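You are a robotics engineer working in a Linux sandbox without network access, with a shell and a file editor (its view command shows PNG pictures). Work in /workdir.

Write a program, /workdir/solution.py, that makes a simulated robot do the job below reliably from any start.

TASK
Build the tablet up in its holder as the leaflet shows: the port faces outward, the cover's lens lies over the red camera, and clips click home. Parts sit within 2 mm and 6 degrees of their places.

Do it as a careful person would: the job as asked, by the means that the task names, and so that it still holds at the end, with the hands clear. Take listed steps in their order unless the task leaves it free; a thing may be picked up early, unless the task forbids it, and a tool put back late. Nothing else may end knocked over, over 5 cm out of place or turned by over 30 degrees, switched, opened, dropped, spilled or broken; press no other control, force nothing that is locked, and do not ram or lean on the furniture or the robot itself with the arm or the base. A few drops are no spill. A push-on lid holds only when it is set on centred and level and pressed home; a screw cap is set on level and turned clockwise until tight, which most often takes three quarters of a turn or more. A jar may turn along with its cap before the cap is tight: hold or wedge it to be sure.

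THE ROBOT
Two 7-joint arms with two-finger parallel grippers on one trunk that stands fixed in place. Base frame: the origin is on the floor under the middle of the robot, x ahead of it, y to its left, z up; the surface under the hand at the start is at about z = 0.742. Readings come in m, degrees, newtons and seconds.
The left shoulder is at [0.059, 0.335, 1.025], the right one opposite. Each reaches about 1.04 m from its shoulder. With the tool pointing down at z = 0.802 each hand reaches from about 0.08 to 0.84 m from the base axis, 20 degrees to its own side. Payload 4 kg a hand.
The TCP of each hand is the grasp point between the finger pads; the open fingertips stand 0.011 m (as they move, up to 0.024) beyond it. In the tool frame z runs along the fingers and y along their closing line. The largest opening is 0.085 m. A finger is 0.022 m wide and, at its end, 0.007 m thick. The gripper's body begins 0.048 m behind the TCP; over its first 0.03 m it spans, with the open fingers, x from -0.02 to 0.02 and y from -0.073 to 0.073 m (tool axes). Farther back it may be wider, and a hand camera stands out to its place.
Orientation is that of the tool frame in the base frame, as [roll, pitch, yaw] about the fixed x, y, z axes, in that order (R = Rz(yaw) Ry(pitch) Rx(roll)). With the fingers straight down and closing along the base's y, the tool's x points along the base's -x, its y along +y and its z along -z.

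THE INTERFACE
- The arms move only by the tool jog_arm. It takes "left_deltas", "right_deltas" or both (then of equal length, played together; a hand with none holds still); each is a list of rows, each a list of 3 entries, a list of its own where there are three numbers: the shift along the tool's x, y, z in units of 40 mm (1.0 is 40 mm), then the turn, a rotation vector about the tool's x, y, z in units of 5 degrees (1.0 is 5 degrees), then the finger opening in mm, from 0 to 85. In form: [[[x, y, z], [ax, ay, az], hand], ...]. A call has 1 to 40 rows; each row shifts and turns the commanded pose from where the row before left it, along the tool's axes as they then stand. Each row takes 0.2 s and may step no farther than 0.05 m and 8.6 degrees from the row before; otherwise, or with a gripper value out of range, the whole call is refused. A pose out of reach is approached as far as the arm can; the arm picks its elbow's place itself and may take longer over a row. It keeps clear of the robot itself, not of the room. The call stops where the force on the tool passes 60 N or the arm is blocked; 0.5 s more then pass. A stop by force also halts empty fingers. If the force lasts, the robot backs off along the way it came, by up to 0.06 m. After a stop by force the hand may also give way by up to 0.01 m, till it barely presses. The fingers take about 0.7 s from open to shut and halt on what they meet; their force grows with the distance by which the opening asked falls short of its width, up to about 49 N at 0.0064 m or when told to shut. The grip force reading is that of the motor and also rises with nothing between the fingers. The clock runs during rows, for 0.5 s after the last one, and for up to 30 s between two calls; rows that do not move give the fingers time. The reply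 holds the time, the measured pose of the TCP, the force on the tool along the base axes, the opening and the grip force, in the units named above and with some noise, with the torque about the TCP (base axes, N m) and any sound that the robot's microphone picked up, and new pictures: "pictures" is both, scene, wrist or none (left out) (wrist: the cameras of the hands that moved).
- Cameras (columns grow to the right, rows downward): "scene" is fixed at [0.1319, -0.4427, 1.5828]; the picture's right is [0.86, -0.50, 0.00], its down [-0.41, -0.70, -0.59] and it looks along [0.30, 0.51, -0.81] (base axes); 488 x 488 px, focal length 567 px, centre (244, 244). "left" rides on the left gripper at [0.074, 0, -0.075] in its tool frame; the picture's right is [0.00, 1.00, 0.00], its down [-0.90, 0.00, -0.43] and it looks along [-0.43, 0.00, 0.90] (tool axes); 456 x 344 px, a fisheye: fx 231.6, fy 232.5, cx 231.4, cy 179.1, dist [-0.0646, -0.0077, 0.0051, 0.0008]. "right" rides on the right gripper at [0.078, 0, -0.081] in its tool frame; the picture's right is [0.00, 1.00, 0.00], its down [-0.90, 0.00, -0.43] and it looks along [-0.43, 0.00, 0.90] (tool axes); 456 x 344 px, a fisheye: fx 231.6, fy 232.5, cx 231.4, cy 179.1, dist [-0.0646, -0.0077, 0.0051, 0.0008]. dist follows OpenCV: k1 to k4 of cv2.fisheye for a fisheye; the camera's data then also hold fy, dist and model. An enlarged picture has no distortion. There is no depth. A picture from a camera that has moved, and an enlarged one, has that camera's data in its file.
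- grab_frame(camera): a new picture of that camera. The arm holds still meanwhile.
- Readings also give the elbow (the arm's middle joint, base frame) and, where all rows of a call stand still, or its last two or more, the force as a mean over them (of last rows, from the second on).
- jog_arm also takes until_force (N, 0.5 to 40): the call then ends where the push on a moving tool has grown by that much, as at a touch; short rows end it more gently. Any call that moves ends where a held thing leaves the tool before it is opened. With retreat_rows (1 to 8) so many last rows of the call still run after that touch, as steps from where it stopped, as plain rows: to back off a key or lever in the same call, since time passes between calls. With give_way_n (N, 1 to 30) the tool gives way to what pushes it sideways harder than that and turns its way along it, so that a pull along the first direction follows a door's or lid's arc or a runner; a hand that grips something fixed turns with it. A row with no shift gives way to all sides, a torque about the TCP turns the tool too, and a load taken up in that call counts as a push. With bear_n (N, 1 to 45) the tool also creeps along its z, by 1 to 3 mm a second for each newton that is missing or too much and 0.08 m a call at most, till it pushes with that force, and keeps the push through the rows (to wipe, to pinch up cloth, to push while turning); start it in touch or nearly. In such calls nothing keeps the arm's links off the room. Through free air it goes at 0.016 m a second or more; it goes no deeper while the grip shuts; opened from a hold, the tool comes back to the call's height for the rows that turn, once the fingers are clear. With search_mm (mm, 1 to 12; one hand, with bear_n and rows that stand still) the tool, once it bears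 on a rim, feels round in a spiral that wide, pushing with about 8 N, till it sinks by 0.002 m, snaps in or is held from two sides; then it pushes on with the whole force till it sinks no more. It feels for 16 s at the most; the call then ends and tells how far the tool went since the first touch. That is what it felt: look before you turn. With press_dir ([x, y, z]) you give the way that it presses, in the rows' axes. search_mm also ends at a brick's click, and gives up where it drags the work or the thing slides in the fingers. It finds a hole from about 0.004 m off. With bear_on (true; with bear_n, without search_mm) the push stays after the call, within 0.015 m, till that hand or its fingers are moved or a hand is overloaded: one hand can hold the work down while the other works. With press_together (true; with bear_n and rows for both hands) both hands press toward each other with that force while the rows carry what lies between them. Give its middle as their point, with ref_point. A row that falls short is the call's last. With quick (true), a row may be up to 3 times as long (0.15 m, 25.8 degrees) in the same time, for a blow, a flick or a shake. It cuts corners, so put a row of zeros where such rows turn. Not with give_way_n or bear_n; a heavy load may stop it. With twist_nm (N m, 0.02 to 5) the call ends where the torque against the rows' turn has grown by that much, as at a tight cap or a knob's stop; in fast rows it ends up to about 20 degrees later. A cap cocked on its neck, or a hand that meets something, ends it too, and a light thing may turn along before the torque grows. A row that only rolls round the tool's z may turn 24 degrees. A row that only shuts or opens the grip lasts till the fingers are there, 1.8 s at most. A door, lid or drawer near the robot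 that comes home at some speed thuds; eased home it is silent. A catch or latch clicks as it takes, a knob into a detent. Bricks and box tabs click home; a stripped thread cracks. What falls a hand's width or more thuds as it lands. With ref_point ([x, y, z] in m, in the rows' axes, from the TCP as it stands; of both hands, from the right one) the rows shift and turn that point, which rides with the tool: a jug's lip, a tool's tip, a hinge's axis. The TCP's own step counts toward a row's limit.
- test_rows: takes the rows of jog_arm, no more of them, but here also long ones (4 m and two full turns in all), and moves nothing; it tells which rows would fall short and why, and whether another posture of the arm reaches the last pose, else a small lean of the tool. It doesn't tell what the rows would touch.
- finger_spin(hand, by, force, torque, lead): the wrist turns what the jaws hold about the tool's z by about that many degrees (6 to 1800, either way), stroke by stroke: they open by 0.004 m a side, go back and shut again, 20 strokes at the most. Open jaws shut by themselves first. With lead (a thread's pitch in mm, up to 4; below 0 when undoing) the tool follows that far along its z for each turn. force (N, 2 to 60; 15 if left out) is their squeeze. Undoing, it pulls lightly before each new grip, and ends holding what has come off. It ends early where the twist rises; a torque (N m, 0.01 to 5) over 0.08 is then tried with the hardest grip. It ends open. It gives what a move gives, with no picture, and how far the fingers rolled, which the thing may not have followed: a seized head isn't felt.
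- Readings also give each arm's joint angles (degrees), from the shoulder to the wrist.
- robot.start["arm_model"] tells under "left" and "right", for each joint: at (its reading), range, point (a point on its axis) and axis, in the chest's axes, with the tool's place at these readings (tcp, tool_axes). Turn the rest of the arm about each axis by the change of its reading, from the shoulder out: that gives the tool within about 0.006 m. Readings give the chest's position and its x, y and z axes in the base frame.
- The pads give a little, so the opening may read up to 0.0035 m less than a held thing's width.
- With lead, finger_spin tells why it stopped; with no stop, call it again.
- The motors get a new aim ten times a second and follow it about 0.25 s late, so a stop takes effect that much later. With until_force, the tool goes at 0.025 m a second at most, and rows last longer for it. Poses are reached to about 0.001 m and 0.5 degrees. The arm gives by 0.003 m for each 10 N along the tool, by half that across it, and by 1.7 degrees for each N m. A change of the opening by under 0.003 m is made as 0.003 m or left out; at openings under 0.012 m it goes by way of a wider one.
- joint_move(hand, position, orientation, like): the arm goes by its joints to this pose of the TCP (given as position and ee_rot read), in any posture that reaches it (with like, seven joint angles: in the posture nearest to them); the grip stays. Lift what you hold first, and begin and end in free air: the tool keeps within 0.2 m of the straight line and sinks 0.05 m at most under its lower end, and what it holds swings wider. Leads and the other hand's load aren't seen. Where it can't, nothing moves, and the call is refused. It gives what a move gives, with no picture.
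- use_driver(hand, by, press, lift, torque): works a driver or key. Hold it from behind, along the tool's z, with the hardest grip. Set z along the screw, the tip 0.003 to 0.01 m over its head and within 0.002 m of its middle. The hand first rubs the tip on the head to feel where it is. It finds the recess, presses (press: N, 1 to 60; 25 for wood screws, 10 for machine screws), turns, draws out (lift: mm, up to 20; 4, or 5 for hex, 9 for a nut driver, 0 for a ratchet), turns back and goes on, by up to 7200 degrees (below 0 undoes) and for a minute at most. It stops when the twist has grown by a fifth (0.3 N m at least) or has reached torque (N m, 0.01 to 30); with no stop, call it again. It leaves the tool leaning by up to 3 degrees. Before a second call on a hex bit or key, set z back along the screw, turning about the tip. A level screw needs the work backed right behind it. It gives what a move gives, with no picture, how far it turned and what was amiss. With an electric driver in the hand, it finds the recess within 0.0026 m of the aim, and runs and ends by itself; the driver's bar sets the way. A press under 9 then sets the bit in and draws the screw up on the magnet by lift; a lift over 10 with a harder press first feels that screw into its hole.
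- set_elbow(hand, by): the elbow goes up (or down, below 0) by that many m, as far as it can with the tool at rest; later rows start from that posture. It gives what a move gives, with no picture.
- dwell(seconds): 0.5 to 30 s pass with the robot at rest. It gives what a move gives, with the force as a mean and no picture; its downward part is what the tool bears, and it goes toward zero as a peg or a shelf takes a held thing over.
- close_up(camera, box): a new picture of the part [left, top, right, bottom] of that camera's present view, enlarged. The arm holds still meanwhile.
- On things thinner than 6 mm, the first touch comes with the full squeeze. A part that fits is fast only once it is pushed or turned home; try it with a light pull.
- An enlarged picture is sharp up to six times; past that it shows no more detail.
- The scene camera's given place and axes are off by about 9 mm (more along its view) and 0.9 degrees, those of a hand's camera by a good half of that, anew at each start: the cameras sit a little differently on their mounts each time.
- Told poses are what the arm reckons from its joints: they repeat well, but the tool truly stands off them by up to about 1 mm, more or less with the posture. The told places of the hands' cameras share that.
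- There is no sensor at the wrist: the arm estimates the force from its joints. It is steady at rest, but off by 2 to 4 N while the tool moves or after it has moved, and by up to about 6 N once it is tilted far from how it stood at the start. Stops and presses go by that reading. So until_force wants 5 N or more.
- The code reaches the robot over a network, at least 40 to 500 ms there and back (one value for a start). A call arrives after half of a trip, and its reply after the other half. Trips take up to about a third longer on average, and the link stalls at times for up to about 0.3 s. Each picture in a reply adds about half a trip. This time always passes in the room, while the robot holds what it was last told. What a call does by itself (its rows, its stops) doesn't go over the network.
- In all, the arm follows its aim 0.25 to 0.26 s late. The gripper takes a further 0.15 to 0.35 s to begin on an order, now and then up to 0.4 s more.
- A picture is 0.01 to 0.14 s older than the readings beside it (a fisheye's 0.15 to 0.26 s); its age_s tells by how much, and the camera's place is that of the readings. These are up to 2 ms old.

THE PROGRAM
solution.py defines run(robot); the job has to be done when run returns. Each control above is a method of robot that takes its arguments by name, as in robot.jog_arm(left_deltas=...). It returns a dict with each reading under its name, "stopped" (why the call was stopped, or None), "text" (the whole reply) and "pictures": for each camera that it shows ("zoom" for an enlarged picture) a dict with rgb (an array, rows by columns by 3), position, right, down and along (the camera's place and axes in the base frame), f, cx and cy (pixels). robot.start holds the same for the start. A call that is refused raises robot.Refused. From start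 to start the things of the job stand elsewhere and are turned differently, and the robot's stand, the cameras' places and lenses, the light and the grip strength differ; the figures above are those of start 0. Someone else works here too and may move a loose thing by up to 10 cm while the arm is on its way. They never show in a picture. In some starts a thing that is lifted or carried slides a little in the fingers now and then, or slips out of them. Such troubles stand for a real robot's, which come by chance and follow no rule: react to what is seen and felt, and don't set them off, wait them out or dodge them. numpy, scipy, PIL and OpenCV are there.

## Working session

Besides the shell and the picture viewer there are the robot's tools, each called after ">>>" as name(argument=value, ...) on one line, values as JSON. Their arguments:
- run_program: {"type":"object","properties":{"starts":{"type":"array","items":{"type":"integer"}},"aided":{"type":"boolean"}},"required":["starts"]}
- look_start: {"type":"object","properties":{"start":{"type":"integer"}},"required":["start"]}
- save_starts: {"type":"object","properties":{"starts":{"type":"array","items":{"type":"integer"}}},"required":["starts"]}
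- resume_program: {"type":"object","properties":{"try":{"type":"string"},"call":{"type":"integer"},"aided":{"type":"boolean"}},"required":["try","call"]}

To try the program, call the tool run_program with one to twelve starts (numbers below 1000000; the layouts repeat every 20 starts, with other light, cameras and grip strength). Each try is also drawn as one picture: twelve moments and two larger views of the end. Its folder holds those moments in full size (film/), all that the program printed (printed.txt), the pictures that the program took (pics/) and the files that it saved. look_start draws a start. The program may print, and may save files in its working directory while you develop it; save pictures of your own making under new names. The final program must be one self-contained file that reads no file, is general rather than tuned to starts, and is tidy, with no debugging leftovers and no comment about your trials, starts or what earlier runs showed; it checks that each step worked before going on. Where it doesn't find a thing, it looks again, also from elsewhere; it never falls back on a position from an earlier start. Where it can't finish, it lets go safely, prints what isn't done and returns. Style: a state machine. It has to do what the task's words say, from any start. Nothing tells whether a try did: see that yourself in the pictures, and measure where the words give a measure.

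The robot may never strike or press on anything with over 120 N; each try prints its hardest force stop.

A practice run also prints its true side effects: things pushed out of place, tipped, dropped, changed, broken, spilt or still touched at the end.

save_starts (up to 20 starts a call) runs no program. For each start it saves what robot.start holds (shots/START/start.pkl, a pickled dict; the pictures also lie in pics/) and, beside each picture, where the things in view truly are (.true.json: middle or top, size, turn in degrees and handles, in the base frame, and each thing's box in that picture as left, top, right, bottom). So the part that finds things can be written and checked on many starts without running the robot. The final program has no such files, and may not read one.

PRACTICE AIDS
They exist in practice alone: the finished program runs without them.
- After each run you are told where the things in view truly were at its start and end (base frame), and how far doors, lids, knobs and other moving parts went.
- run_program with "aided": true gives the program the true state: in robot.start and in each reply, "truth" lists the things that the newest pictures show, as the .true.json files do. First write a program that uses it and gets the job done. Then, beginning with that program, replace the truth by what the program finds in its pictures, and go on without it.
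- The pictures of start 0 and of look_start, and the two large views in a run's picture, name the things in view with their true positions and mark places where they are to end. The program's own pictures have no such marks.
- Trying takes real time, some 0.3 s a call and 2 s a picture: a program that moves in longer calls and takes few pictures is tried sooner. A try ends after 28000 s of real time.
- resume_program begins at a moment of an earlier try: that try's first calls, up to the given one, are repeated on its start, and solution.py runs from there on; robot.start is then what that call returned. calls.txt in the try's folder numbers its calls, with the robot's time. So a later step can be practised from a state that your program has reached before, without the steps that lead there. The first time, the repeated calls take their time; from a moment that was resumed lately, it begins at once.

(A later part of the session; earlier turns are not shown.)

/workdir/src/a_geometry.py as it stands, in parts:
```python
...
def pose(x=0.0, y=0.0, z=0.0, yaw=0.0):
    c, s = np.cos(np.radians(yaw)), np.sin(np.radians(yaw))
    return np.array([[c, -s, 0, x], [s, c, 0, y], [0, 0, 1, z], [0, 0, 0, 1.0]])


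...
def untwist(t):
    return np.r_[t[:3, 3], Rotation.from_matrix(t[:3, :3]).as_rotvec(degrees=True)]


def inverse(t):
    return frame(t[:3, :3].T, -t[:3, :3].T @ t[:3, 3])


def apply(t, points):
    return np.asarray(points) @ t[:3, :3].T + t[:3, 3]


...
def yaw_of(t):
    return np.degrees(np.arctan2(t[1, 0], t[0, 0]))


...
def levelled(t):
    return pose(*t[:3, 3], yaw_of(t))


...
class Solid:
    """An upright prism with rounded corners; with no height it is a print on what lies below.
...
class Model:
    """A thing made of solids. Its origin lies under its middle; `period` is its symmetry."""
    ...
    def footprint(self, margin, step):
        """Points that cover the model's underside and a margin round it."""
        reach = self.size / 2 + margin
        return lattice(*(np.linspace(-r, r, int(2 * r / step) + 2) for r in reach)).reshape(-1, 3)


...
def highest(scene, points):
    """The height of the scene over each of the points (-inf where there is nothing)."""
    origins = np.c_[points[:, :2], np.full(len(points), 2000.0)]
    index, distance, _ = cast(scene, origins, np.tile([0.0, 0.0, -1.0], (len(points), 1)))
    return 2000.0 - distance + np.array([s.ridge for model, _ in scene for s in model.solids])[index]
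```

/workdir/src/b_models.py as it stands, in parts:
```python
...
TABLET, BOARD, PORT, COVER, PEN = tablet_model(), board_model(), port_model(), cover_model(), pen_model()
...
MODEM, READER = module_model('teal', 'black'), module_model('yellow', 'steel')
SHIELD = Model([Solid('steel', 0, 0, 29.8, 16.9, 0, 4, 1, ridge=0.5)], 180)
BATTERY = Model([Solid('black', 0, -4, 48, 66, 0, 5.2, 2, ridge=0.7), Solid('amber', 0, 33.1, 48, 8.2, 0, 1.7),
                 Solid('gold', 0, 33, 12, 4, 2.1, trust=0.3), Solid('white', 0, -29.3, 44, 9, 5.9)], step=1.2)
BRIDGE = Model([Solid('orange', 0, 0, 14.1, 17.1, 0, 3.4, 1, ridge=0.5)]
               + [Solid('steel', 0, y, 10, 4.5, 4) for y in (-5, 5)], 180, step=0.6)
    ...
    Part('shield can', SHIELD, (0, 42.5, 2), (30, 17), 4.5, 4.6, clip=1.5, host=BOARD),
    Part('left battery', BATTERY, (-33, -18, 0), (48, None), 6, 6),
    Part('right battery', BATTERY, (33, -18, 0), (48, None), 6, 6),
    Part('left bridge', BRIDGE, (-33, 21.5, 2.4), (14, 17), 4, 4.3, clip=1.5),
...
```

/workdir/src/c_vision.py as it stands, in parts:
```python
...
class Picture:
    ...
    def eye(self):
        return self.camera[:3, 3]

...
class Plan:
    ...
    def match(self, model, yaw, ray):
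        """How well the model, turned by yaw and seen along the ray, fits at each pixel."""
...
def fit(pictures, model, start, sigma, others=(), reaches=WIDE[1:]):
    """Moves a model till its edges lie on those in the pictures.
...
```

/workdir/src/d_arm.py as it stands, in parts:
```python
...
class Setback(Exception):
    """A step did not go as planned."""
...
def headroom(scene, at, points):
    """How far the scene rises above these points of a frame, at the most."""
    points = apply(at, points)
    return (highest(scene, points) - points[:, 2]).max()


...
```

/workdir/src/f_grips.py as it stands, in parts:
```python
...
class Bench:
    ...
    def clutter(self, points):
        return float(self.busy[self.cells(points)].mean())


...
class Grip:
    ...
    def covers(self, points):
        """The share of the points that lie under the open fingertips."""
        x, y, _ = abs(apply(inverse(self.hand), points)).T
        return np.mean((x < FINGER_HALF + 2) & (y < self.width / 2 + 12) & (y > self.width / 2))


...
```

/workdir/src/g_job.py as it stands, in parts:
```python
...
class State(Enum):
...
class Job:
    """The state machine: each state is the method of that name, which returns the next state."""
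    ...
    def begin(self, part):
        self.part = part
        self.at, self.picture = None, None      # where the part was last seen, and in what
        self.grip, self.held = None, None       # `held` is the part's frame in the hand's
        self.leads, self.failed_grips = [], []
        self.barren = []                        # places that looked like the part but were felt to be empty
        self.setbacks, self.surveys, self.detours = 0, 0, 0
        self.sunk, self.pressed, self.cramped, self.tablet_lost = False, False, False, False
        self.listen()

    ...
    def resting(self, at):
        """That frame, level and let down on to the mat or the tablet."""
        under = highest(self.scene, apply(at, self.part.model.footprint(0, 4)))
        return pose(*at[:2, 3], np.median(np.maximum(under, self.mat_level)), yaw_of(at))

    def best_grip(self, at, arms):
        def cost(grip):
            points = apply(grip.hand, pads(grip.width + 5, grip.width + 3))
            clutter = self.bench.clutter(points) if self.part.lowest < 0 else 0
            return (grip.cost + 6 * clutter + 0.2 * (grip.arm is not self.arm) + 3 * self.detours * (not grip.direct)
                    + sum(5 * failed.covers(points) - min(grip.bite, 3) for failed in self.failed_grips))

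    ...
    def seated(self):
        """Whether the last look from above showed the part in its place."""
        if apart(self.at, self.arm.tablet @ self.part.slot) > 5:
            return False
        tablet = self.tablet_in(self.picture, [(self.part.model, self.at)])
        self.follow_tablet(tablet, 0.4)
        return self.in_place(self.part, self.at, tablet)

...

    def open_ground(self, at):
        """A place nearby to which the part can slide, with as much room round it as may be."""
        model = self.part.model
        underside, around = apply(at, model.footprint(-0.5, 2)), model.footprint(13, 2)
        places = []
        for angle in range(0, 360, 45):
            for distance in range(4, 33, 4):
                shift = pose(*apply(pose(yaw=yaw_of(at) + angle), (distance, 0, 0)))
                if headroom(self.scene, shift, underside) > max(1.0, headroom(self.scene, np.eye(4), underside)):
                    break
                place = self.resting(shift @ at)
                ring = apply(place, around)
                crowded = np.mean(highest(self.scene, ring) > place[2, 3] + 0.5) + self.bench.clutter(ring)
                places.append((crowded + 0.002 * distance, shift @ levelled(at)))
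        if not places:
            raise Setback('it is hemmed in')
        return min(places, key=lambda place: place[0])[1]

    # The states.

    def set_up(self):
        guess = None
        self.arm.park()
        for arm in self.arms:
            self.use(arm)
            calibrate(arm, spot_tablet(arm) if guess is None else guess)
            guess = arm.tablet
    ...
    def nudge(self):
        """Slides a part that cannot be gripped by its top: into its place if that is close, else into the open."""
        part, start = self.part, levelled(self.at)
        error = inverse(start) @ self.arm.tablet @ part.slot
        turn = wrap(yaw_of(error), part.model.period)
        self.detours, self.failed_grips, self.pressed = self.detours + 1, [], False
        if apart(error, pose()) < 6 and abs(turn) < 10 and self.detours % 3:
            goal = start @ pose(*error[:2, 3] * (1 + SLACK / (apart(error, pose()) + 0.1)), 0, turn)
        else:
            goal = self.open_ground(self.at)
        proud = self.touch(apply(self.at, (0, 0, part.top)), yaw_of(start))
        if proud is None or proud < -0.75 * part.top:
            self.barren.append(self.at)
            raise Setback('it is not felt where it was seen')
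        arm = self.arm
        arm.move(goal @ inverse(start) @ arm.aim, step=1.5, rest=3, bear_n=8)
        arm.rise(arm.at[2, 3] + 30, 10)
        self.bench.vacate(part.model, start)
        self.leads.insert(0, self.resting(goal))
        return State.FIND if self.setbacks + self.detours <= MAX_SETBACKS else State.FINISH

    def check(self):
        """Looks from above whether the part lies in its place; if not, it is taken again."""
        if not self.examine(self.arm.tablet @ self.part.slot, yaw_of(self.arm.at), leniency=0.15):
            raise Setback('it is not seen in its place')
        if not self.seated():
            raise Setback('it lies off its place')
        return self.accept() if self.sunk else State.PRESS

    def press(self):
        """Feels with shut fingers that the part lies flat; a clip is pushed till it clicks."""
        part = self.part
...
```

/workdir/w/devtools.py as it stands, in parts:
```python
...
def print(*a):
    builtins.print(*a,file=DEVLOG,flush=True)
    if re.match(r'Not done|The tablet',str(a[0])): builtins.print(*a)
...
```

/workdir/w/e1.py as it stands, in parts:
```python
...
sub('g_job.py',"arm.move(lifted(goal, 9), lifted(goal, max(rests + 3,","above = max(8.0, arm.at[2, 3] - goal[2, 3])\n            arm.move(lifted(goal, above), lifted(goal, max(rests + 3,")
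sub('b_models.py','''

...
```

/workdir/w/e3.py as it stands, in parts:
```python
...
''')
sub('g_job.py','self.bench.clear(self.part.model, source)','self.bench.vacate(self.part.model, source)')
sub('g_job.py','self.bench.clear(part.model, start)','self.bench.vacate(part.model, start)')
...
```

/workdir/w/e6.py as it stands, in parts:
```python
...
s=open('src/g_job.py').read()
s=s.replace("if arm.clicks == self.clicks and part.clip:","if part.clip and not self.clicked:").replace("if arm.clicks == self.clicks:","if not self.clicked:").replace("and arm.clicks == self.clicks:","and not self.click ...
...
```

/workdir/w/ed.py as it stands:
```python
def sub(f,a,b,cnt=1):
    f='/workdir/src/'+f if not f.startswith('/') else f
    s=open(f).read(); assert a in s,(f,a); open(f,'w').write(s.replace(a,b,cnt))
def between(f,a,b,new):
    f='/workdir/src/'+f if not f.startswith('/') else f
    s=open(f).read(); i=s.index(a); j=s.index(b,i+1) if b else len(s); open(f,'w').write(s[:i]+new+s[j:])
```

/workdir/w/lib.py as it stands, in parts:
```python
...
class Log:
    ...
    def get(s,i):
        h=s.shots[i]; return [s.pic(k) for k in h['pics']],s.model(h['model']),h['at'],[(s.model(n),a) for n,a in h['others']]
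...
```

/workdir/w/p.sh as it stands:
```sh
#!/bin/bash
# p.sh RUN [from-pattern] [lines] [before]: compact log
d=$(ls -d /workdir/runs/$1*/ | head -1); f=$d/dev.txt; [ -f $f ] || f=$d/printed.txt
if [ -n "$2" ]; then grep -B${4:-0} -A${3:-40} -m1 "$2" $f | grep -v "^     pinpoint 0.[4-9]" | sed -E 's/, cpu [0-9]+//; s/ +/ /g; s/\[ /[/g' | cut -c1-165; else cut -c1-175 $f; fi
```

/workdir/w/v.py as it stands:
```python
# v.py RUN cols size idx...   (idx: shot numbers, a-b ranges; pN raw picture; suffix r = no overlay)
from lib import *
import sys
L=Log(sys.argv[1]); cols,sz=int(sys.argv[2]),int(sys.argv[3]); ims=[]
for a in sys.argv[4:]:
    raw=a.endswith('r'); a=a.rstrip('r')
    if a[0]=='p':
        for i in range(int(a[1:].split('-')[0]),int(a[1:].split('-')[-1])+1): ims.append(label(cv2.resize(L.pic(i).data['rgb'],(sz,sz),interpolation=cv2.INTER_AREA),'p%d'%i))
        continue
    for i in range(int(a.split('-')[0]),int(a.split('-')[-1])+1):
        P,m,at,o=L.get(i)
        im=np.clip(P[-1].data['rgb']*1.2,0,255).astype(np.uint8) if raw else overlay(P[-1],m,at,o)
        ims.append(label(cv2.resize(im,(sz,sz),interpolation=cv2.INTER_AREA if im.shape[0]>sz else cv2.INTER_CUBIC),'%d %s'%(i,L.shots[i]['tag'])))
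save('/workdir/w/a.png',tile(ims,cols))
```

```bash
cd /workdir/w; python3 v.py 031_start101 3 420 131r 132r 139r; cp a.png a1.png; ./p.sh 031_start101 "modem, check" 40 22 | cut -c1-150; ./p.sh 031_start119 "large camera, seat" 3 14 | cut -c1-150
```

```text
 leads [(587.0, -194.0, 742.0, 122), (606.0, 5.0, 742.0, 0), (359.0, -139.0, 742.0, 0), (286.0, -167.0, 742.0, 27), (340.0, 81.0, 742.0, 68)]
FIND modem [call 257, 692 s]
 #70 fit_freely MODEM q=0.97 [585.83 -193.9 742.02] yaw 119.6 tilt 0.2 d [-0.17 0.08 -0.04 0.01 0.2 -0.48]
APPROACH modem [call 259, 701 s]
 #71 fit_freely MODEM q=0.91 [585.83 -193.94 742.05] yaw 119.5 tilt 0.4 d [-0.03 0.03 0.03 -0.08 0.2 -0.06]
PICK modem [call 261, 706 s]
 grip right hand [585.83 -193.94 767.2 ] yaw -60 rel [0. 0. 25.14 0. 0. 0. ] w 13.0 room 1.0 bite 2.0 True cost -0.44 expo 0
 feel 766.1 tips 742.1 rel [0.37 0.44 6.01] [2.3, 0.3, 3.2]
 fingers 8.0 -> 13.2, 22 N [0.9, 1.3, 0.1]
CARRY modem [call 267, 719 s]
SEAT modem [call 268, 722 s]
 #72 fit MODEM q=0.79 [565.33 -92.13 767.65] yaw -89.2 tilt 2.1 d [0.97 0.03 0.2 0.02 -2.04 0.65]
 #73 fit built q=0.74 [519.93 -59.48 753.88] yaw -90.3 tilt 0.0 d [-0.46 0.22 0.01 0.01 -0.01 -0.31]
 #74 fit BOARD q=0.81 [559.54 -58.87 753.86] yaw -90.4 tilt 0.0 d [-0.84 0.11 -0.03 -0. 0. -0.1 ]
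 feel 782.3 tips 758.2 rel [0.58 0.53 7.68] [1.0, 0.2, 3.9]
 fingers 16.5 -> 16.0, 0 N [0.3, 0.2, 0.6]
CHECK modem [call 275, 734 s]
 #75 fit_freely MODEM q=0.91 [565.14 -87.87 755.89] yaw 87.6 tilt 0.3 d [-0.03 0.03 0.02 0.23 0.1 -0.29]
 #76 fit built q=0.74 [519.94 -59.36 753.86] yaw -90.0 tilt 0.0 d [-0.57 0.23 -0.01 -0. 0. 0.01]
 offset modem [-2.5 0.21 0.03 -0.15 0.36 177.66]
modem, check: it lies off its place
RECOVER modem [call 277, 736 s]
FIND modem [call 277, 736 s]
 #77 fit_freely MODEM q=0.92 [565.01 -88.23 755.79] yaw 88.0 tilt 0.2 d [0.11 0.13 0.03 0.14 0.19 0.1 ]
 #78 fit built q=0.74 [519.79 -59.7 753.87] yaw -90.0 tilt 0.0 d [-0. -0.01 0.01 0. -0. -0.02]
 offset modem [-2.51 0.24 -0.08 -0.29 0.23 178.09]
APPROACH modem [call 279, 740 s]
 #79 fit_freely MODEM q=0.91 [565.04 -88.1 757.51] yaw 88.4 tilt 0.4 d [0.13 -0.02 1.72 0.17 0.08 0.31]
PICK modem [call 281, 746 s]
 grip right hand [565.04 -88.1 782.65] yaw -92 rel [0. 0. 25.14 0. 0. 0. ] w 13.0 room 0.7 bite 2.0 True cost -0.38 expo 0
 feel 780.4 tips 756.4 rel [-0.04 0.6 4.6 ] [-0.8, 0.4, 4.6]
 fingers 8.0 -> 13.2, 21 N [0.2, 0.9, 2.8]
CARRY modem [call 287, 759 s]
SEAT modem [call 288, 760 s]
 #80 fit MODEM q=0.89 [564.72 -92.07 767.88] yaw -90.1 tilt 1.8 d [1.55 -0.3 0.21 -0.09 -1.85 0.04]
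 #81 fit built q=0.75 [519.82 -59.62 753.89] yaw -90.3 tilt 0.0 d [-0.08 0.02 0.03 0.01 -0.02 -0.28]
 #82 fit BOARD q=0.79 [559.4 -59.31 753.88] yaw -90.3 tilt 0.0 d [-0.53 0.08 -0.02 -0. 0. -0.02]
 feel 781.8 tips 757.7 rel [-0.13 0.5 6.47] [-1.7, 0.5, 4.2]
 fingers 16.5 -> 16.0, 0 N [-0.4, 0.8, 0.6]
CHECK modem [call 295, 772 s]
 #83 fit_freely MODEM q=0.87 [564.87 -88.43 755.86] yaw 89.4 tilt 0.2 d [-0.08 -0.08 -0. 0.07 0.2 -1.06]
 #84 fit built q=0.79 [519.92 -59.63 753.86] yaw -90.0 tilt 0.0 d [-0.07 0.13 -0. 0. -0. -0. ]
 offset modem [-2.23 -0.04 0. -0.32 0.1 179.41]
modem, check: it lies off its place
RECOVER modem [call 297, 775 s]
FIND modem [call 297, 775 s]
 #85 fit_freely MODEM q=0.92 [565.06 -88.26 755.78] yaw 89.2 tilt 0.3 d [-0.09 0.06 0.02 0.24 0.21 -1.21]
 #86 fit built q=0.79 [520.17 -59.39 753.85] yaw -90.0 tilt 0.0 d [-0.29 0.32 -0.01 0. 0. 0. ]
 offset modem [-2.15 -0.09 -0.07 -0.33 0.38 179.26]
APPROACH modem [call 299, 779 s]
 #87 fit_freely MODEM q=0.85 [564.83 -88.14 757.4 ] yaw 89.3 tilt 0.4 d [0.11 0.24 1.62 0. 0.1 0.05]
PICK modem [call 301, 784 s]
 grip right hand [564.83 -88.14 782.54] yaw -91 rel [0. 0. 25.14 0. 0. -0. ] w 13.0 room 0.6 bite 2.0 True cost -0.38 expo 0
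 feel 780.5 tips 756.5 rel [0.77 0.64 4.7 ] [-1.8, 0.9, 4.1]
 fingers 8.0 -> 12.7, 20 N [-0.8, 1.7, 2.1]
CARRY modem [call 307, 798 s]
SEAT modem [call 308, 800 s]
 #88 fit MODEM q=0.92 [565.03 -92.14 767.41] yaw -90.2 tilt 1.4 d [1.97 0.1 0.22 -0.11 -1.54 0.08]
 #27 fit_freely LARGE_CAMERA q=0.94 [367.63 -197.87 741.98] yaw 68.2 tilt 0.1 d [0.15 -0.05 -0.02 0.03 0.13 0.2 ]
APPROACH large camera [call 105, 252 s]
 #28 fit_freely LARGE_CAMERA q=0.81 [367.6 -197.98 741.58] yaw 68.3 tilt 0.2 d [-0.12 -0.02 -0.4 -0.09 0.07 0.07]
PICK large camera [call 108, 260 s]
 grip right hand [367.6 -197.98 767.8 ] yaw -22 rel [0. 0. 26.22 0. 0. 90. ] w 15.0 room 2.1 bite 2.8 True cost -1.06 expo 0
 feel 765.8 tips 741.9 rel [0.6 0.08 6.26] [0.1, 0.0, 2.3]
 fingers 10.0 -> 14.8, 21 N [0.1, -0.3, -1.2]
CARRY large camera [call 114, 272 s]
SEAT large camera [call 115, 276 s]
 #29 fit LARGE_CAMERA q=0.82 [612.38 117.21 765.05] yaw -91.6 tilt 0.9 d [-0.1 0.03 0.01 0.94 0.19 -1.61]
 #30 fit built q=0.77 [568.99 39.72 752.97] yaw -89.7 tilt 0.0 d [-0.11 0.12 -0.02 -0. -0.01 0.09]
 feel 781.9 tips 757.8 rel [0.89 -0.53 9. ] [-0.1, -0.8, 2.5]
 #31 fit LARGE_CAMERA q=0.81 [611.75 117.51 761.35] yaw -88.9 tilt 0.8 d [0.01 0.01 -0. 0.68 -0.01 0.79]
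 #32 fit built q=0.86 [568.87 39.6 752.92] yaw -89.6 tilt 0.0 d [0.02 -0. -0.06 -0.01 -0.02 0.14]
large camera, seat: it cannot be set in as it is held
RECOVER large camera [call 121, 282 s]
SET_ASIDE large camera [call 122, 284 s]
 feel 767.7 tips 743.6 rel [0.48 0.49 8.45] [-0.8, 0.4, 1.5]
```

View /workdir/w/a1.png

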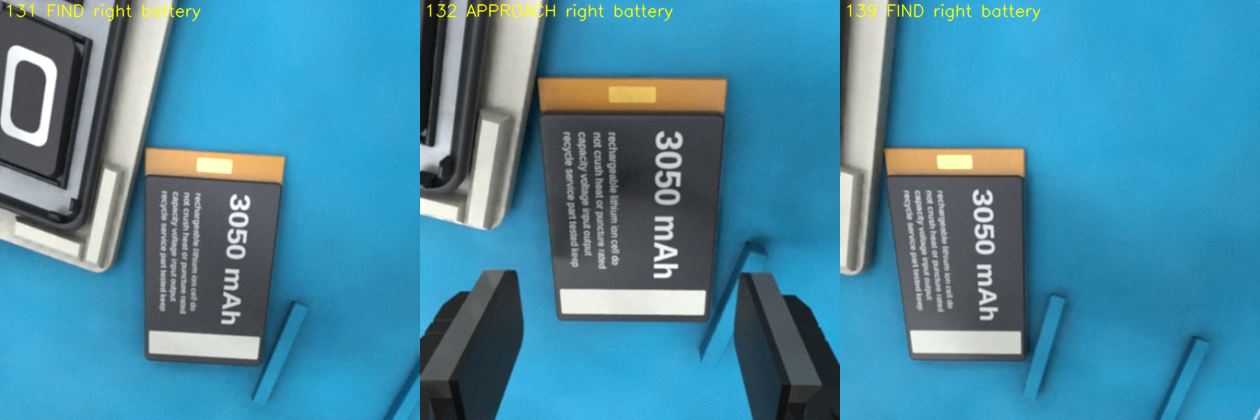

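```bash
cd /workdir/w; python3 v.py 031_start101 2 640 72 74 88 88r; ./p.sh 031_start101 "#88 fit" 60 | grep -E "^ #|feel|offset|^[a-z]" | head -24| cut -c1-150; grep -A1 "^left \[" ../runs/031_start101/dev.txt
```

```text
 #88 fit MODEM q=0.92 [565.03 -92.14 767.41] yaw -90.2 tilt 1.4 d [1.97 0.1 0.22 -0.11 -1.54 0.08]
 #89 fit built q=0.69 [519.48 -59.07 753.88] yaw -90.1 tilt 0.0 d [-0.49 -0.5 0.01 0.01 -0.02 -0.09]
 #90 fit BOARD q=0.84 [559.03 -58.5 753.85] yaw -90.4 tilt 0.0 d [-0.65 0.05 -0.03 0. 0. -0.25]
 feel 781.8 tips 757.7 rel [0.14 0.19 6.6 ] [-0.9, 0.3, 4.0]
 #91 fit_freely MODEM q=0.93 [565.34 -87.81 755.89] yaw 89.0 tilt 0.3 d [0.16 0.1 0.03 0.26 0.12 1.01]
 #92 fit built q=0.83 [519.81 -59.2 753.87] yaw -90.1 tilt 0.0 d [-0.36 -0.16 0. 0. -0. -0.09]
 offset modem [-2.48 0.59 0.02 -0.18 0.41 179.07]
modem, check: it lies off its place
 #93 fit built q=0.61 [519.96 -60.07 753.45] yaw -89.9 tilt 0.0 d [0.65 0.05 0.08 -0.01 -0.01 0.12]
 #94 fit_freely MODEM q=0.93 [565.24 -87.93 755.79] yaw 89.2 tilt 0.3 d [0.11 0.1 0.02 0.26 0.14 -1.28]
 #95 fit built q=0.85 [519.69 -59.25 753.85] yaw -90.1 tilt 0.0 d [-0.16 -0.22 -0.02 -0. 0. -0.03]
 offset modem [-2.4 0.6 -0.06 -0.23 0.4 179.26]
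 #96 fit_freely MODEM q=0.90 [565.14 -87.77 758.03] yaw 89.6 tilt 0.4 d [0.15 0.11 2.25 0.08 0.01 0.4 ]
 feel 780.5 tips 756.5 rel [0.96 0.07 4.7 ] [-1.2, 0.0, 4.7]
 #97 fit MODEM q=0.74 [566.22 -91.37 767.35] yaw -89.5 tilt 0.5 d [1.11 0.63 0.16 -0.17 -0.64 0.46]
 #98 fit built q=0.75 [520.29 -59.09 753.87] yaw -90.3 tilt 0.0 d [-0.26 0.47 0.01 0. -0.01 -0.24]
 #99 fit BOARD q=0.79 [559.95 -59.35 753.89] yaw -90.4 tilt 0.0 d [0.03 0.16 0.01 -0. -0.01 -0.13]
 feel 781.9 tips 757.8 rel [0.21 0.07 7.18] [-1.6, 0.5, 4.1]
 #100 fit_freely MODEM q=0.93 [565.98 -89.7 755.91] yaw 89.0 tilt 0.1 d [-0.02 -0.01 0.04 0.01 0.11 1.07]
 #101 fit built q=0.79 [520.65 -58.93 753.85] yaw -90.0 tilt 0.0 d [-0.42 0.83 -0.01 -0. 0. 0.09]
 offset modem [-0.22 0.32 0.05 -0.17 0.02 179. ]
 feel 786.0 tips 762.1 rel [0.57 -0.08 7.46] [-1.4, 0.4, 4.0]
 #102 fit_freely READER q=0.95 [414.8 -270.99 742.06] yaw 34.2 tilt 0.2 d [0.01 -0.06 -0. -0.01 0.15 0.52]
 #103 fit_freely READER q=0.92 [414.78 -271. 741.83] yaw 34.1 tilt 0.4 d [-0.02 0.01 -0.23 -0.04 0.23 -0.05]
left [520.06 -59.58 753.77] -89.89558195202002 [ 1.82  1.85 -0.6  -0.43 -0.26  0.34] [0.83 0.78 0.76]
right [520.2  -59.99 753.87] -90.05375201380393 [ 3.83  3.4  10.56  0.42 -0.51 -0.51] [0.82 0.78 0.76]
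```

View /workdir/w/a.png

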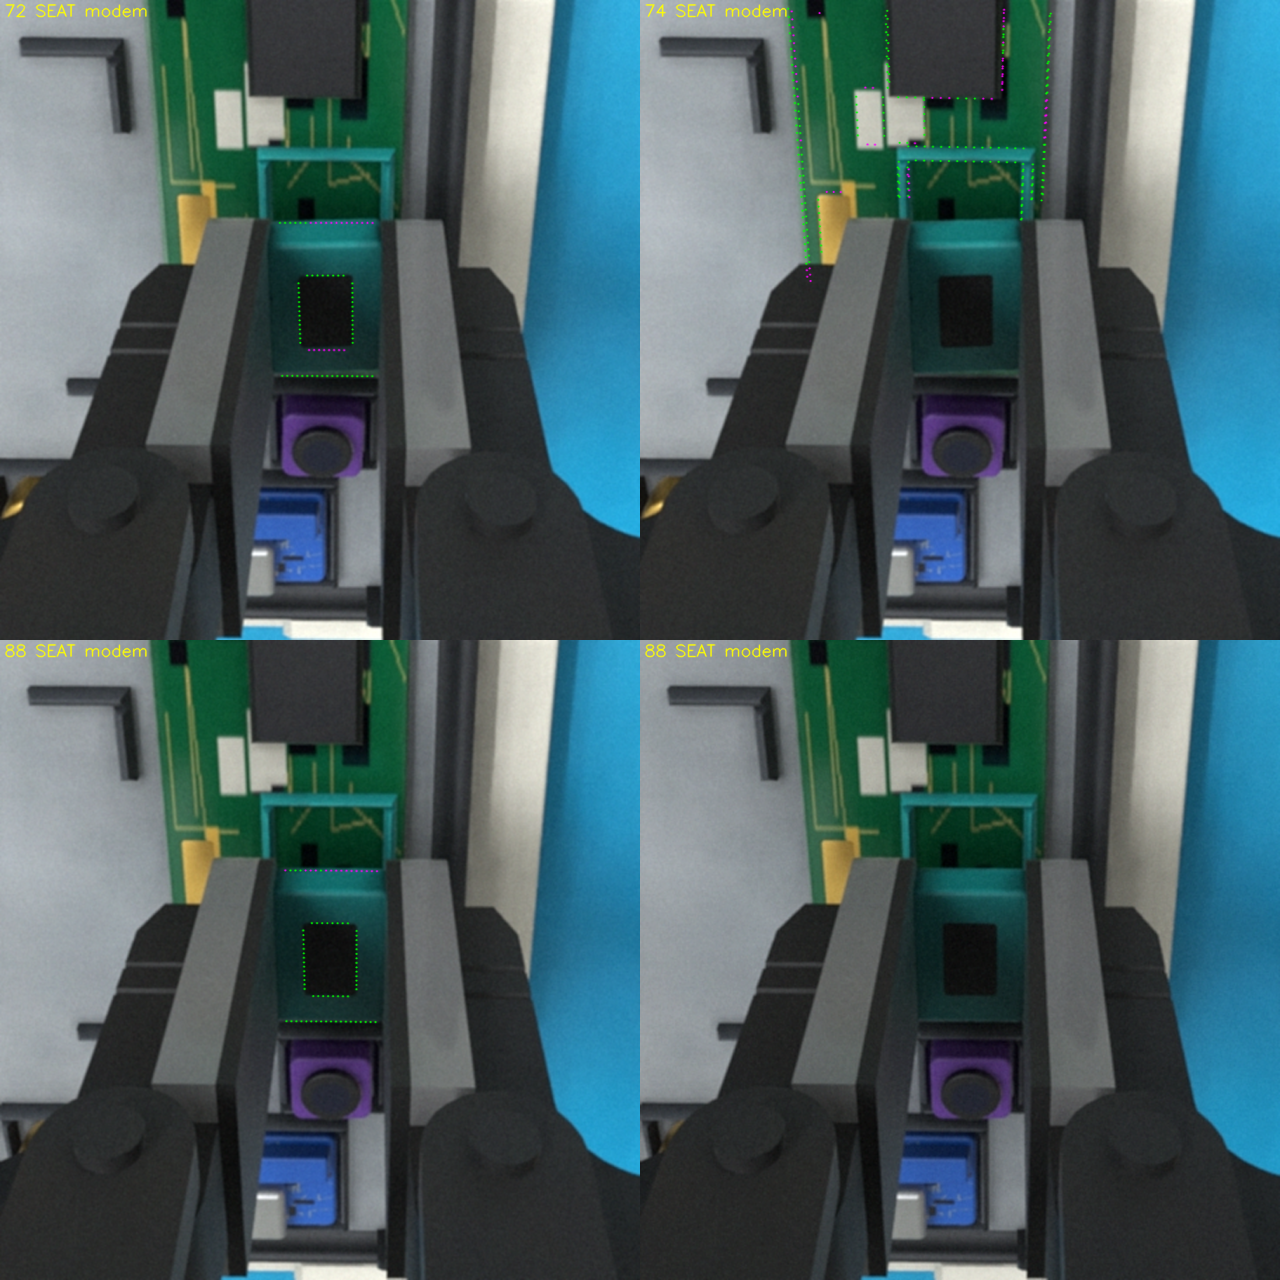

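```bash
cd /workdir/w; cat > t41.py <<'EOF'
import glob,re,numpy as np,collections
np.set_printoptions(suppress=True,precision=2,linewidth=160)
num=lambda s:[float(x) for x in re.findall(r'-?\d+\.?\d*',s)]
R=collections.defaultdict(list)
import sys
for f in sorted(sum((glob.glob('/workdir/runs/%s*/dev.txt'%r) for r in sys.argv[1:]),[])):
    st=None;cur=None
    for l in open(f):
        m=re.match(r'([A-Z_]+) (.*) \[call',l)
        if m:
            st,p=m.groups()
            if st=='SEAT': cur=dict(p=p,f=f,n=0)
            continue
        if st=='SEAT':
            if ' fit ' in l and 'built' not in l and 'd' not in cur: cur['d']=num(l.split(' d ')[1])
            if 'feel' in l:
                cur['n']+=1; cur.setdefault('rel',num(l.split('rel')[1].split(']')[0]))
        if st=='CHECK' and 'offset' in l and cur and 'rel' in cur: cur['off']=num(l.split('[')[1]); R[cur['p']].append(cur); cur=None
for p,c in R.items():
    d=np.array([x['d'] for x in c]); rel=np.array([x['rel'][:2] for x in c]); off=np.array([x['off'][:2] for x in c])
    print('%-16s n=%d retries %d'%(p,len(c),sum(x['n']>1 for x in c)),'held d',d[:,:2].mean(0),d[:,:2].std(0),'tilt',d[:,3:5].std(0),'rel rms',np.sqrt((rel**2).mean(0)),'off',off.mean(0),off.std(0),'max %.1f'%np.linalg.norm(off,axis=1).max())
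EOF
python3 t41.py 021_start0 022 024 031
```

```text
left speaker     n=17 retries 2 held d [ 0.23 -0.09] [0.29 0.4 ] tilt [0.19 0.35] rel rms [0.37 0.29] off [0.09 0.17] [0.19 0.19] max 0.5
right speaker    n=18 retries 2 held d [ 0.05 -0.23] [0.38 0.39] tilt [0.2  0.39] rel rms [0.38 0.35] off [0.06 0.13] [0.22 0.19] max 0.5
large camera     n=16 retries 1 held d [ 0.1  -0.03] [0.39 0.45] tilt [0.49 0.1 ] rel rms [0.33 0.25] off [0.16 0.11] [0.16 0.3 ] max 0.6
antenna          n=16 retries 1 held d [0.2  0.07] [0.32 0.31] tilt [0.31 0.13] rel rms [0.22 0.4 ] off [0.04 0.01] [0.21 0.2 ] max 0.4
small camera     n=16 retries 1 held d [-0.02 -0.13] [0.37 0.28] tilt [0.19 0.16] rel rms [0.51 0.28] off [0.07 0.03] [0.25 0.26] max 0.5
port board       n=16 retries 1 held d [-0.38  0.06] [0.46 0.45] tilt [0.42 0.32] rel rms [0.34 0.33] off [-0.04  0.13] [0.32 0.44] max 1.2
vibration motor  n=16 retries 0 held d [ 0.16 -0.18] [0.32 0.43] tilt [0.25 0.08] rel rms [0.36 0.32] off [-0.17  0.43] [0.31 0.33] max 0.9
main board       n=15 retries 0 held d [0.09 0.05] [0.35 0.53] tilt [0.25 0.29] rel rms [0.21 0.26] off [-0.15 -0.12] [0.39 0.17] max 0.7
modem            n=18 retries 1 held d [0.41 0.14] [0.64 0.3 ] tilt [0.11 1.27] rel rms [0.49 0.43] off [-0.55  0.06] [0.85 0.25] max 2.5
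card reader      n=15 retries 0 held d [0.02 0.03] [0.44 0.37] tilt [0.09 0.87] rel rms [0.42 0.4 ] off [0.05 0.21] [0.19 0.21] max 0.5
shield can       n=15 retries 1 held d [-0.03  0.14] [0.77 0.5 ] tilt [0.13 1.94] rel rms [0.57 0.42] off [0.16 0.38] [0.76 0.28] max 1.3
left battery     n=15 retries 1 held d [0.07 0.21] [0.5  0.44] tilt [0.17 0.11] rel rms [0.36 0.35] off [0.   0.07] [0.29 0.24] max 0.6
right battery    n=14 retries 1 held d [0.09 0.11] [0.29 0.4 ] tilt [0.13 0.14] rel rms [0.53 0.28] off [-0.02  0.08] [0.27 0.25] max 0.6
left bridge      n=14 retries 1 held d [0.16 0.14] [0.35 0.6 ] tilt [0.25 0.1 ] rel rms [0.44 0.26] off [-0.09  0.36] [0.28 0.31] max 1.0
right bridge     n=14 retries 2 held d [0.04 0.06] [0.47 0.42] tilt [0.8  0.17] rel rms [0.46 0.37] off [-0.03  0.36] [0.31 0.28] max 1.0
cover            n=13 retries 0 held d [0.14 0.26] [0.26 0.34] tilt [0.25 0.26] rel rms [0.37 0.37] off [-0.1  -0.37] [0.39 0.45] max 1.0
pen              n=14 retries 0 held d [-0.14 -0.01] [0.47 0.49] tilt [0.15 0.77] rel rms [0.26 0.28] off [0.07 0.43] [0.59 0.75] max 2.8
```

```bash
cd /workdir/w; cat > t42.py <<'EOF'
from lib import *
import collections
R=collections.defaultdict(list)
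for d in sorted(glob.glob('../runs/024*')+glob.glob('../runs/031*')+glob.glob('../runs/022*')):
    L=Log(d.split('/')[-1]); seen=set()
    for i,h in enumerate(L.shots):
        if h['tag'].startswith('SEAT') and isinstance(h['model'],str) and h['tag'] not in seen and h['model'] in ('MODEM','READER','SHIELD','BRIDGE','LARGE_CAMERA','PORT'):
            seen.add(h['tag']); P,m,at,o=L.get(i); H=P[0].hand; st=h['start']
            def e(a):
                t=inverse(H)@a@inverse(st)@H; s=untwist(t); s[:3]=(a[:3,3]-st[:3,3])@H[:3,:3]; return s[[0,2,4]]
            a1,q1=fit(P,m,st,(1.5,1.5,m.radius/60,0.7,0.1,2),o); a2,q2=fit(P,m,st,(1.5,1.5,2,0.7,0.1,2),o)
            R[h['model']].append(np.r_[e(at),e(a1)[0],q1,e(a2)[:2],q2])
for k,v in R.items(): v=np.array(v); print(k,len(v),'\n  ',v.mean(0),'\n  ',v.std(0))
EOF
python3 t42.py
```

```text
LARGE_CAMERA 16 
   [-0.03 -0.   -0.58 -0.03  0.74 -0.17  0.3   0.74] 
   [0.44 0.02 0.47 0.44 0.07 0.69 0.63 0.07]
PORT 16 
   [ 0.08  0.05 -0.7   0.05  0.86 -0.2   0.35  0.85] 
   [0.43 0.06 0.37 0.46 0.03 0.35 0.54 0.03]
MODEM 15 
   [ 0.1   0.09 -1.06 -0.03  0.86 -1.39  2.11  0.89] 
   [0.41 0.06 0.73 0.37 0.1  1.34 1.85 0.13]
READER 15 
   [ 0.21  0.1  -0.82  0.12  0.97 -0.57  1.08  0.97] 
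   [0.39 0.06 0.33 0.38 0.06 0.38 0.44 0.06]
SHIELD 15 
   [-0.57  0.13  0.46 -0.66  0.93 -0.3  -0.27  0.89] 
   [0.53 0.32 1.99 0.47 0.04 1.79 2.49 0.13]
BRIDGE 28 
   [ 0.14  0.07 -0.56  0.14  0.95 -0.39  0.64  0.95] 
   [0.51 0.05 0.55 0.51 0.14 0.55 0.84 0.14]
```

```bash
cd /workdir/w; cat > e4.py <<'EOF'
from ed import *
between('b_models.py','BATTERY = Model','BRIDGE = Model','''BATTERY = Model([Solid('black', 0, 0, 48, 66, 0, 5.2, 2, ridge=0.7), Solid('amber', 0, 37.1, 48, 8.2, 0, 1.7),
                 Solid('gold', 0, 37, 12, 4, 2.1, trust=0.3), Solid('white', 0, -25.3, 44, 9, 5.9)], step=1.2)
''')
sub('b_models.py',"(-33, -18, 0), (48, None), 6, 6)","(-33, -22, 0), (48, 66), 6, 6, lowest=2.3)")
sub('b_models.py',"(33, -18, 0), (48, None), 6, 6)","(33, -22, 0), (48, 66), 6, 6, lowest=2.3)")
sub('g_job.py',"if self.part.lowest < 0 else 0","if self.part.model is not COVER else 0")
sub('g_job.py',"        self.leads, self.failed_grips = [], []\n","        self.leads, self.failed_grips, self.slides = [], [], []\n")
sub('g_job.py',"self.setbacks, self.surveys, self.detours = 0, 0, 0","self.setbacks, self.surveys, self.detours, self.misses = 0, 0, 0, 0")
between('g_job.py','    def open_ground(','    # The states.','''    def open_ground(self, at):
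        """A place nearby to which the part can slide, with room round it, in a way that was not tried yet."""
        model = self.part.model
        underside, around = apply(at, model.footprint(-0.5, 2)), model.footprint(13, 2)
        places = []
        for angle in range(0, 360, 30):
            way = apply(pose(yaw=yaw_of(at) + angle), (1, 0, 0))
            tried = sum(max(0.0, way @ earlier) ** 2 for earlier in self.slides)
            for distance in range(4, 33, 4):
                shift = pose(*(distance * way))
                if headroom(self.scene, shift, underside) > max(1.0, headroom(self.scene, np.eye(4), underside)):
                    break
                place = self.resting(shift @ at)
                ring = apply(place, around)
                crowded = np.mean(highest(self.scene, ring) > place[2, 3] + 0.5) + self.bench.clutter(ring)
                snagged = sum(grip.covers(apply(shift, underside)) for grip in self.failed_grips)
                places.append((crowded + snagged + tried + 0.002 * distance, way, shift @ levelled(at)))
        if not places:
            raise Setback('it is hemmed in')
        _, way, goal = min(places, key=lambda place: place[0])
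        self.slides.append(way)
        return goal

''')
sub('g_job.py',"self.detours, self.failed_grips, self.pressed = self.detours + 1, [], False","self.detours, self.pressed = self.detours + 1, False")
sub('g_job.py',"            goal = self.open_ground(self.at)\n","            goal = self.open_ground(self.at)\n        self.failed_grips = []\n")
sub('g_job.py','''        if not self.seated():
            raise Setback('it lies off its place')
''','''        if not self.seated():
            self.misses += 1
            if self.misses % 2 == 0:
                return State.NUDGE
            raise Setback('it lies off its place')
''')
sub('g_job.py',"if not, it is taken again.","if not, it is taken again or slid there.")
EOF
python3 e4.py; python3 mkresume.py 031_start101 8 right 565 -88.4 756 89; cat > exp.py <<'EOF'

_fn=Job.approach
def approach(self):
    if self.part.model is MODEM and not self.detours: return State.NUDGE
    return _fn(self)
Job.approach=approach
_ch=Job.choose
def choose(self):
    if len(self.done)>=STOP_AT: return State.FINISH
    return _ch(self)
Job.choose=choose
STOP_AT=13
_hp=hand_poses
def hand_poses(part,at,pitch):
    for r in _hp(part,at,pitch):
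        if not(part.name=='right battery' and JOB[0].detours==0 and r[2]>60): 
            if not(part.name=='left battery' and r[2]<60): yield r
EOF
cd ..; w/mk.sh w/devtools.py w/resume.py w/exp.py; sed -n 295,299p runs/031_start101/calls.txt | cut -c1-100
```

```text
295 772.2 s jog_arm
296 774.6 s jog_arm
297 775.0 s close_up
298 778.6 s jog_arm
299 779.0 s close_up
```

>>> resume_program(try="031_start101", call=297, aided=true)

```text
start 101: the program ran to its end; ended at 1287 s after 206 calls; force stops 0; side effects: none; picture: runs/032_start101/film.png
truly, at the start (base frame, m): tablet speaker middle [0.339, 0.08, 0.745], turned -26.0 degrees; tablet speaker middle [0.357, -0.138, 0.745], turned -96.0 degrees; antenna block middle [0.258, 0.065, 0.743], turned 3.0 degrees; vibration motor middle [0.429, -0.091, 0.745], turned -129.0 degrees; charging port board middle [0.357, -0.063, 0.745], turned -171.0 degrees; large camera middle [0.284, -0.169, 0.746], turned -65.0 degrees; small camera middle [0.606, 0.006, 0.745], turned 67.0 degrees; tablet main board middle [0.519, -0.26, 0.748], turned -63.0 degrees; tablet battery middle [0.463, -0.207, 0.745], turned -74.0 degrees; tablet battery middle [0.338, -0.267, 0.745], turned 167.0 degrees; battery bridge middle [0.399, -0.347, 0.744], turned -121.0 degrees; battery bridge middle [0.601, -0.278, 0.744], turned 80.0 degrees; shield can middle [0.67, -0.373, 0.742], turned -72.0 degrees; card reader middle [0.415, -0.271, 0.744], turned -146.0 degrees; modem module middle [0.586, -0.194, 0.744], turned 120.0 degrees; tablet back cover middle [0.5, 0.142, 0.753], turned 4.0 degrees
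truly, at the end (base frame, m): tablet speaker middle [0.491, 0.021, 0.757], turned -90.0 degrees; tablet speaker middle [0.49, -0.141, 0.757], turned -90.0 degrees; antenna block middle [0.53, 0.023, 0.757], turned -90.0 degrees; vibration motor middle [0.525, -0.141, 0.757], turned -139.0 degrees; charging port board middle [0.554, -0.144, 0.757], turned -90.0 degrees; large camera middle [0.562, 0.018, 0.758], turned 90.0 degrees; small camera middle [0.565, -0.124, 0.757], turned -2.0 degrees; tablet main board middle [0.56, -0.059, 0.756], turned -90.0 degrees; tablet battery middle [0.503, -0.093, 0.757], turned -90.0 degrees; tablet battery middle [0.503, -0.026, 0.757], turned -90.0 degrees; battery bridge middle [0.399, -0.347, 0.744], turned -121.0 degrees; battery bridge middle [0.601, -0.278, 0.744], turned 80.0 degrees; shield can middle [0.563, -0.059, 0.759], turned -90.0 degrees; card reader middle [0.566, -0.028, 0.759], turned -91.0 degrees; modem module middle [0.566, -0.09, 0.759], turned 89.0 degrees; tablet back cover middle [0.5, 0.142, 0.753], turned 4.0 degrees
Not done: left bridge, right bridge, cover, pen
```

```bash
cd /workdir; w/p.sh 032 "^FIND modem" 22 | cut -c1-140; grep -A200 "^FIND left battery" runs/032*/dev.txt | grep -E "^[A-Za-z]|grip|bear|fingers|offset|fit_freely" | grep -v "^RECOVER\|^APPROACH\|^CARRY" | sed -E 's/, cpu [0-9]+//; s/ +/ /g' | cut -c1-125 | head -60
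```

```text
FIND modem [call 17, 811 s]
 #0 fit_freely MODEM q=0.92 [565.06 -88.15 755.7 ] yaw 89.4 tilt 0.3 d [0. -0.06 0.03 -0.25 0.16 -1.03]
 #1 fit built q=0.80 [520.03 -59.3 753.85] yaw -90.0 tilt 0.0 d [0.15 -0.45 -0.01 -0. 0. -0.03]
 offset modem [-2.16 0.04 -0.16 -0.26 -0.4 179.43]
APPROACH modem [call 20, 820 s]
NUDGE modem [call 20, 820 s]
 feel 786.5 tips 762.6 rel [0.36 -0.17 8.13] [-0.3, 1.0, 2.8]
 bear 8 z 786.3 [-0.7, 4.1, 7.3]
FIND modem [call 26, 834 s]
 #2 fit_freely MODEM q=0.88 [565.37 -92.17 755.81] yaw 96.0 tilt 0.1 d [-0.04 0.15 0.04 0.12 0.04 -0.98]
 #3 fit built q=0.76 [520.41 -60.85 753.89] yaw -90.0 tilt 0.0 d [1.64 0.11 0.02 0.01 -0. 0.03]
 offset modem [0.34 -0.06 -0.09 0.07 -0.19 -174.02]
APPROACH modem [call 29, 840 s]
 #4 fit_freely MODEM q=0.90 [565.19 -92.01 758.51] yaw 96.3 tilt 0.1 d [0.17 0.16 2.7 -0.12 -0.16 0.27]
PICK modem [call 31, 845 s]
 grip right hand [565.19 -92.01 783.65] yaw -84 rel [0. 0. 25.14 0. 0. 0. ] w 13.0 room 1.7 bite 2.0 True cost -0.39 expo 0
 feel 780.6 tips 756.6 rel [0.31 0.21 4.8 ] [-0.8, 0.3, 4.7]
 fingers 8.0 -> 12.7, 20 N [0.6, 1.3, 0.3]
CARRY modem [call 38, 861 s]
SEAT modem [call 39, 862 s]
 #5 fit MODEM q=0.77 [565.6 -91.69 767.09] yaw -90.0 tilt 0.3 d [0.82 -0.02 0.13 0. -0.46 0.07]
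FIND left battery [call 110, 1018 s]
 #24 fit_freely BATTERY q=0.83 [ 338.81 -263.12 742.07] yaw 167.1 tilt 0.8 d [-0.34 0.2 3. -0.84 0.01 0.21]
 #25 fit_freely BATTERY q=0.65 [ 338.9 -262.89 742.6 ] yaw 167.1 tilt 0.7 d [-0.03 -0.25 0.53 0.6 0.62 -0.03]
PICK left battery [call 114, 1043 s]
 grip right hand [ 338.9 -262.89 762.51] yaw 167 rel [ 0. 0. 19.9 0. 0. 0. ] w 66.0 room 2.7 bite 1.8 True cost 0.68 expo 0
 fingers 61.0 -> 60.5, 9 N [-1.9, -2.5, 7.1]
 fingers 69.5 -> 69.5, 0 N [-0.1, 1.0, 0.1]
left battery, pick: the fingers did not close on it
FIND left battery [call 122, 1060 s]
 #26 fit_freely BATTERY q=0.82 [ 339.2 -261.16 741.83] yaw 167.1 tilt 0.5 d [-0.49 0.42 2.77 -0.44 -0.1 0.25]
 #27 fit_freely BATTERY q=0.79 [ 339.16 -261.35 741.83] yaw 167.1 tilt 0.2 d [-0.01 0.19 -0.01 0.42 -0.06 0.02]
 #28 fit_freely BATTERY q=0.80 [ 339.2 -261.09 741.97] yaw 167.1 tilt 0.5 d [ 0.02 -0.26 0.14 -0.48 -0.19 -0.06]
PICK left battery [call 128, 1083 s]
 grip right hand [ 327.51 -258.41 761.87] yaw 167 rel [12. 0. 19.9 0. 0. 0. ] w 66.0 room 2.7 bite 1.8 True cost 1.11 expo 0
 fingers 61.0 -> 66.0, 18 N [-0.4, 1.0, -0.7]
SEAT left battery [call 135, 1100 s]
 fingers 69.5 -> 69.3, 0 N [-0.2, 1.7, 1.0]
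CHECK left battery [call 142, 1112 s]
 #31 fit_freely BATTERY q=0.83 [498.56 -26.6 753.89] yaw -90.2 tilt 0.3 d [-0.25 0.48 3.03 -0.28 -0.1 -0.36]
 offset left battery [-0.27 0.08 0.04 -0.28 -0.09 -0.15]
CHOOSE left battery [call 144, 1115 s]
FIND right battery [call 144, 1115 s]
 #33 fit_freely BATTERY q=0.84 [ 458.71 -207.64 741.8 ] yaw -74.3 tilt 0.2 d [ 0.14 0.65 2.73 0.21 0.09 -0.36]
 #34 fit_freely BATTERY q=0.75 [ 458.74 -207.55 741.56] yaw -74.2 tilt 0.2 d [-0.08 0.05 -0.24 -0.27 0.08 0.05]
PICK right battery [call 148, 1133 s]
 grip right hand [ 445.52 -211.28 764.98] yaw -164 rel [ 0. -13.73 23.43 -0. -0. -90. ] w 48.0 room 2.3 bite 2.2 True cost 0.
right battery, pick: a finger met something beside it
FIND right battery [call 152, 1142 s]
 #35 fit_freely BATTERY q=0.93 [ 458.62 -207.51 741.67] yaw -74.3 tilt 0.3 d [-0.06 0.62 2.61 0.29 0.02 -0.39]
 #36 fit_freely BATTERY q=0.79 [ 458.57 -207.49 741.95] yaw -74.3 tilt 0.4 d [-0.04 -0.04 0.28 -0.02 0.25 0.06]
PICK right battery [call 156, 1153 s]
 grip right hand [ 438.74 -213.07 765.38] yaw -164 rel [ 0. -20.6 23.43 -0. -0. -90. ] w 48.0 room 2.3 bite 2.2 True cost 0.4
right battery, pick: a finger met something beside it
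FIND right battery [call 160, 1162 s]
 #37 fit_freely BATTERY q=0.83 [ 458.68 -207.46 741.75] yaw -74.3 tilt 0.0 d [ 0. 0.32 2.69 0.02 0.03 -0.36]
 #38 fit_freely BATTERY q=0.77 [ 458.6 -207.39 741.98] yaw -74.3 tilt 0.6 d [-0.08 -0.05 0.23 0.42 0.36 0.02]
PICK right battery [call 164, 1173 s]
 grip right hand [ 445.38 -211.12 765.41] yaw -164 rel [ 0. -13.73 23.43 -0. -0. -90. ] w 48.0 room 2.3 bite 2.2 True cost 0.
right battery, pick: a finger met something beside it
RELOCATE right battery [call 168, 1181 s]
FIND right battery [call 170, 1186 s]
 #40 fit_freely BATTERY q=0.83 [ 458.87 -207.36 741.75] yaw -74.3 tilt 0.1 d [ 0.05 0.47 2.68 0.12 -0.05 -0.36]
NUDGE right battery [call 172, 1196 s]
 bear 8 z 771.8 [5.1, 2.3, 7.1]
FIND right battery [call 178, 1218 s]
 #41 fit_freely BATTERY q=0.86 [ 458.35 -207.62 742.19] yaw -74.2 tilt 0.9 d [ 0. -0.07 3.13 -0.87 0.21 -0.24]
 #42 fit_freely BATTERY q=0.76 [ 458.22 -207.56 741.9 ] yaw -74.2 tilt 0.3 d [-0.09 -0.1 -0.29 0.96 0.02 -0.01]
 #43 fit_freely BATTERY q=0.71 [ 458.3 -207.69 742.18] yaw -74.3 tilt 0.8 d [ 0.14 0.04 0.28 -0.65 -0.37 -0.06]
PICK right battery [call 185, 1237 s]
 grip right hand [ 458.3 -207.69 762.09] yaw -74 rel [ 0. 0. 19.9 0. 0. 0. ] w 66.0 room 2.7 bite 1.8 True cost 0.65 expo 0
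 fingers 61.0 -> 66.0, 17 N [-0.8, 0.4, 1.3]
SEAT right battery [call 192, 1254 s]
 fingers 69.5 -> 69.3, 0 N [0.8, 0.7, 1.0]
CHECK right battery [call 198, 1264 s]
 #46 fit_freely BATTERY q=0.91 [498.9 -92.31 754.27] yaw -90.0 tilt 2.9 d [-0.62 0.36 3.41 -1.81 2.27 -0.22]
 offset right battery [-0.18 0.34 0.41 -1.82 2.26 0.09]
PRESS right battery [call 200, 1266 s]
CHOOSE right battery [call 204, 1281 s]
FINISH right battery [call 204, 1281 s]
Not done: left bridge, right bridge, cover, pen
```

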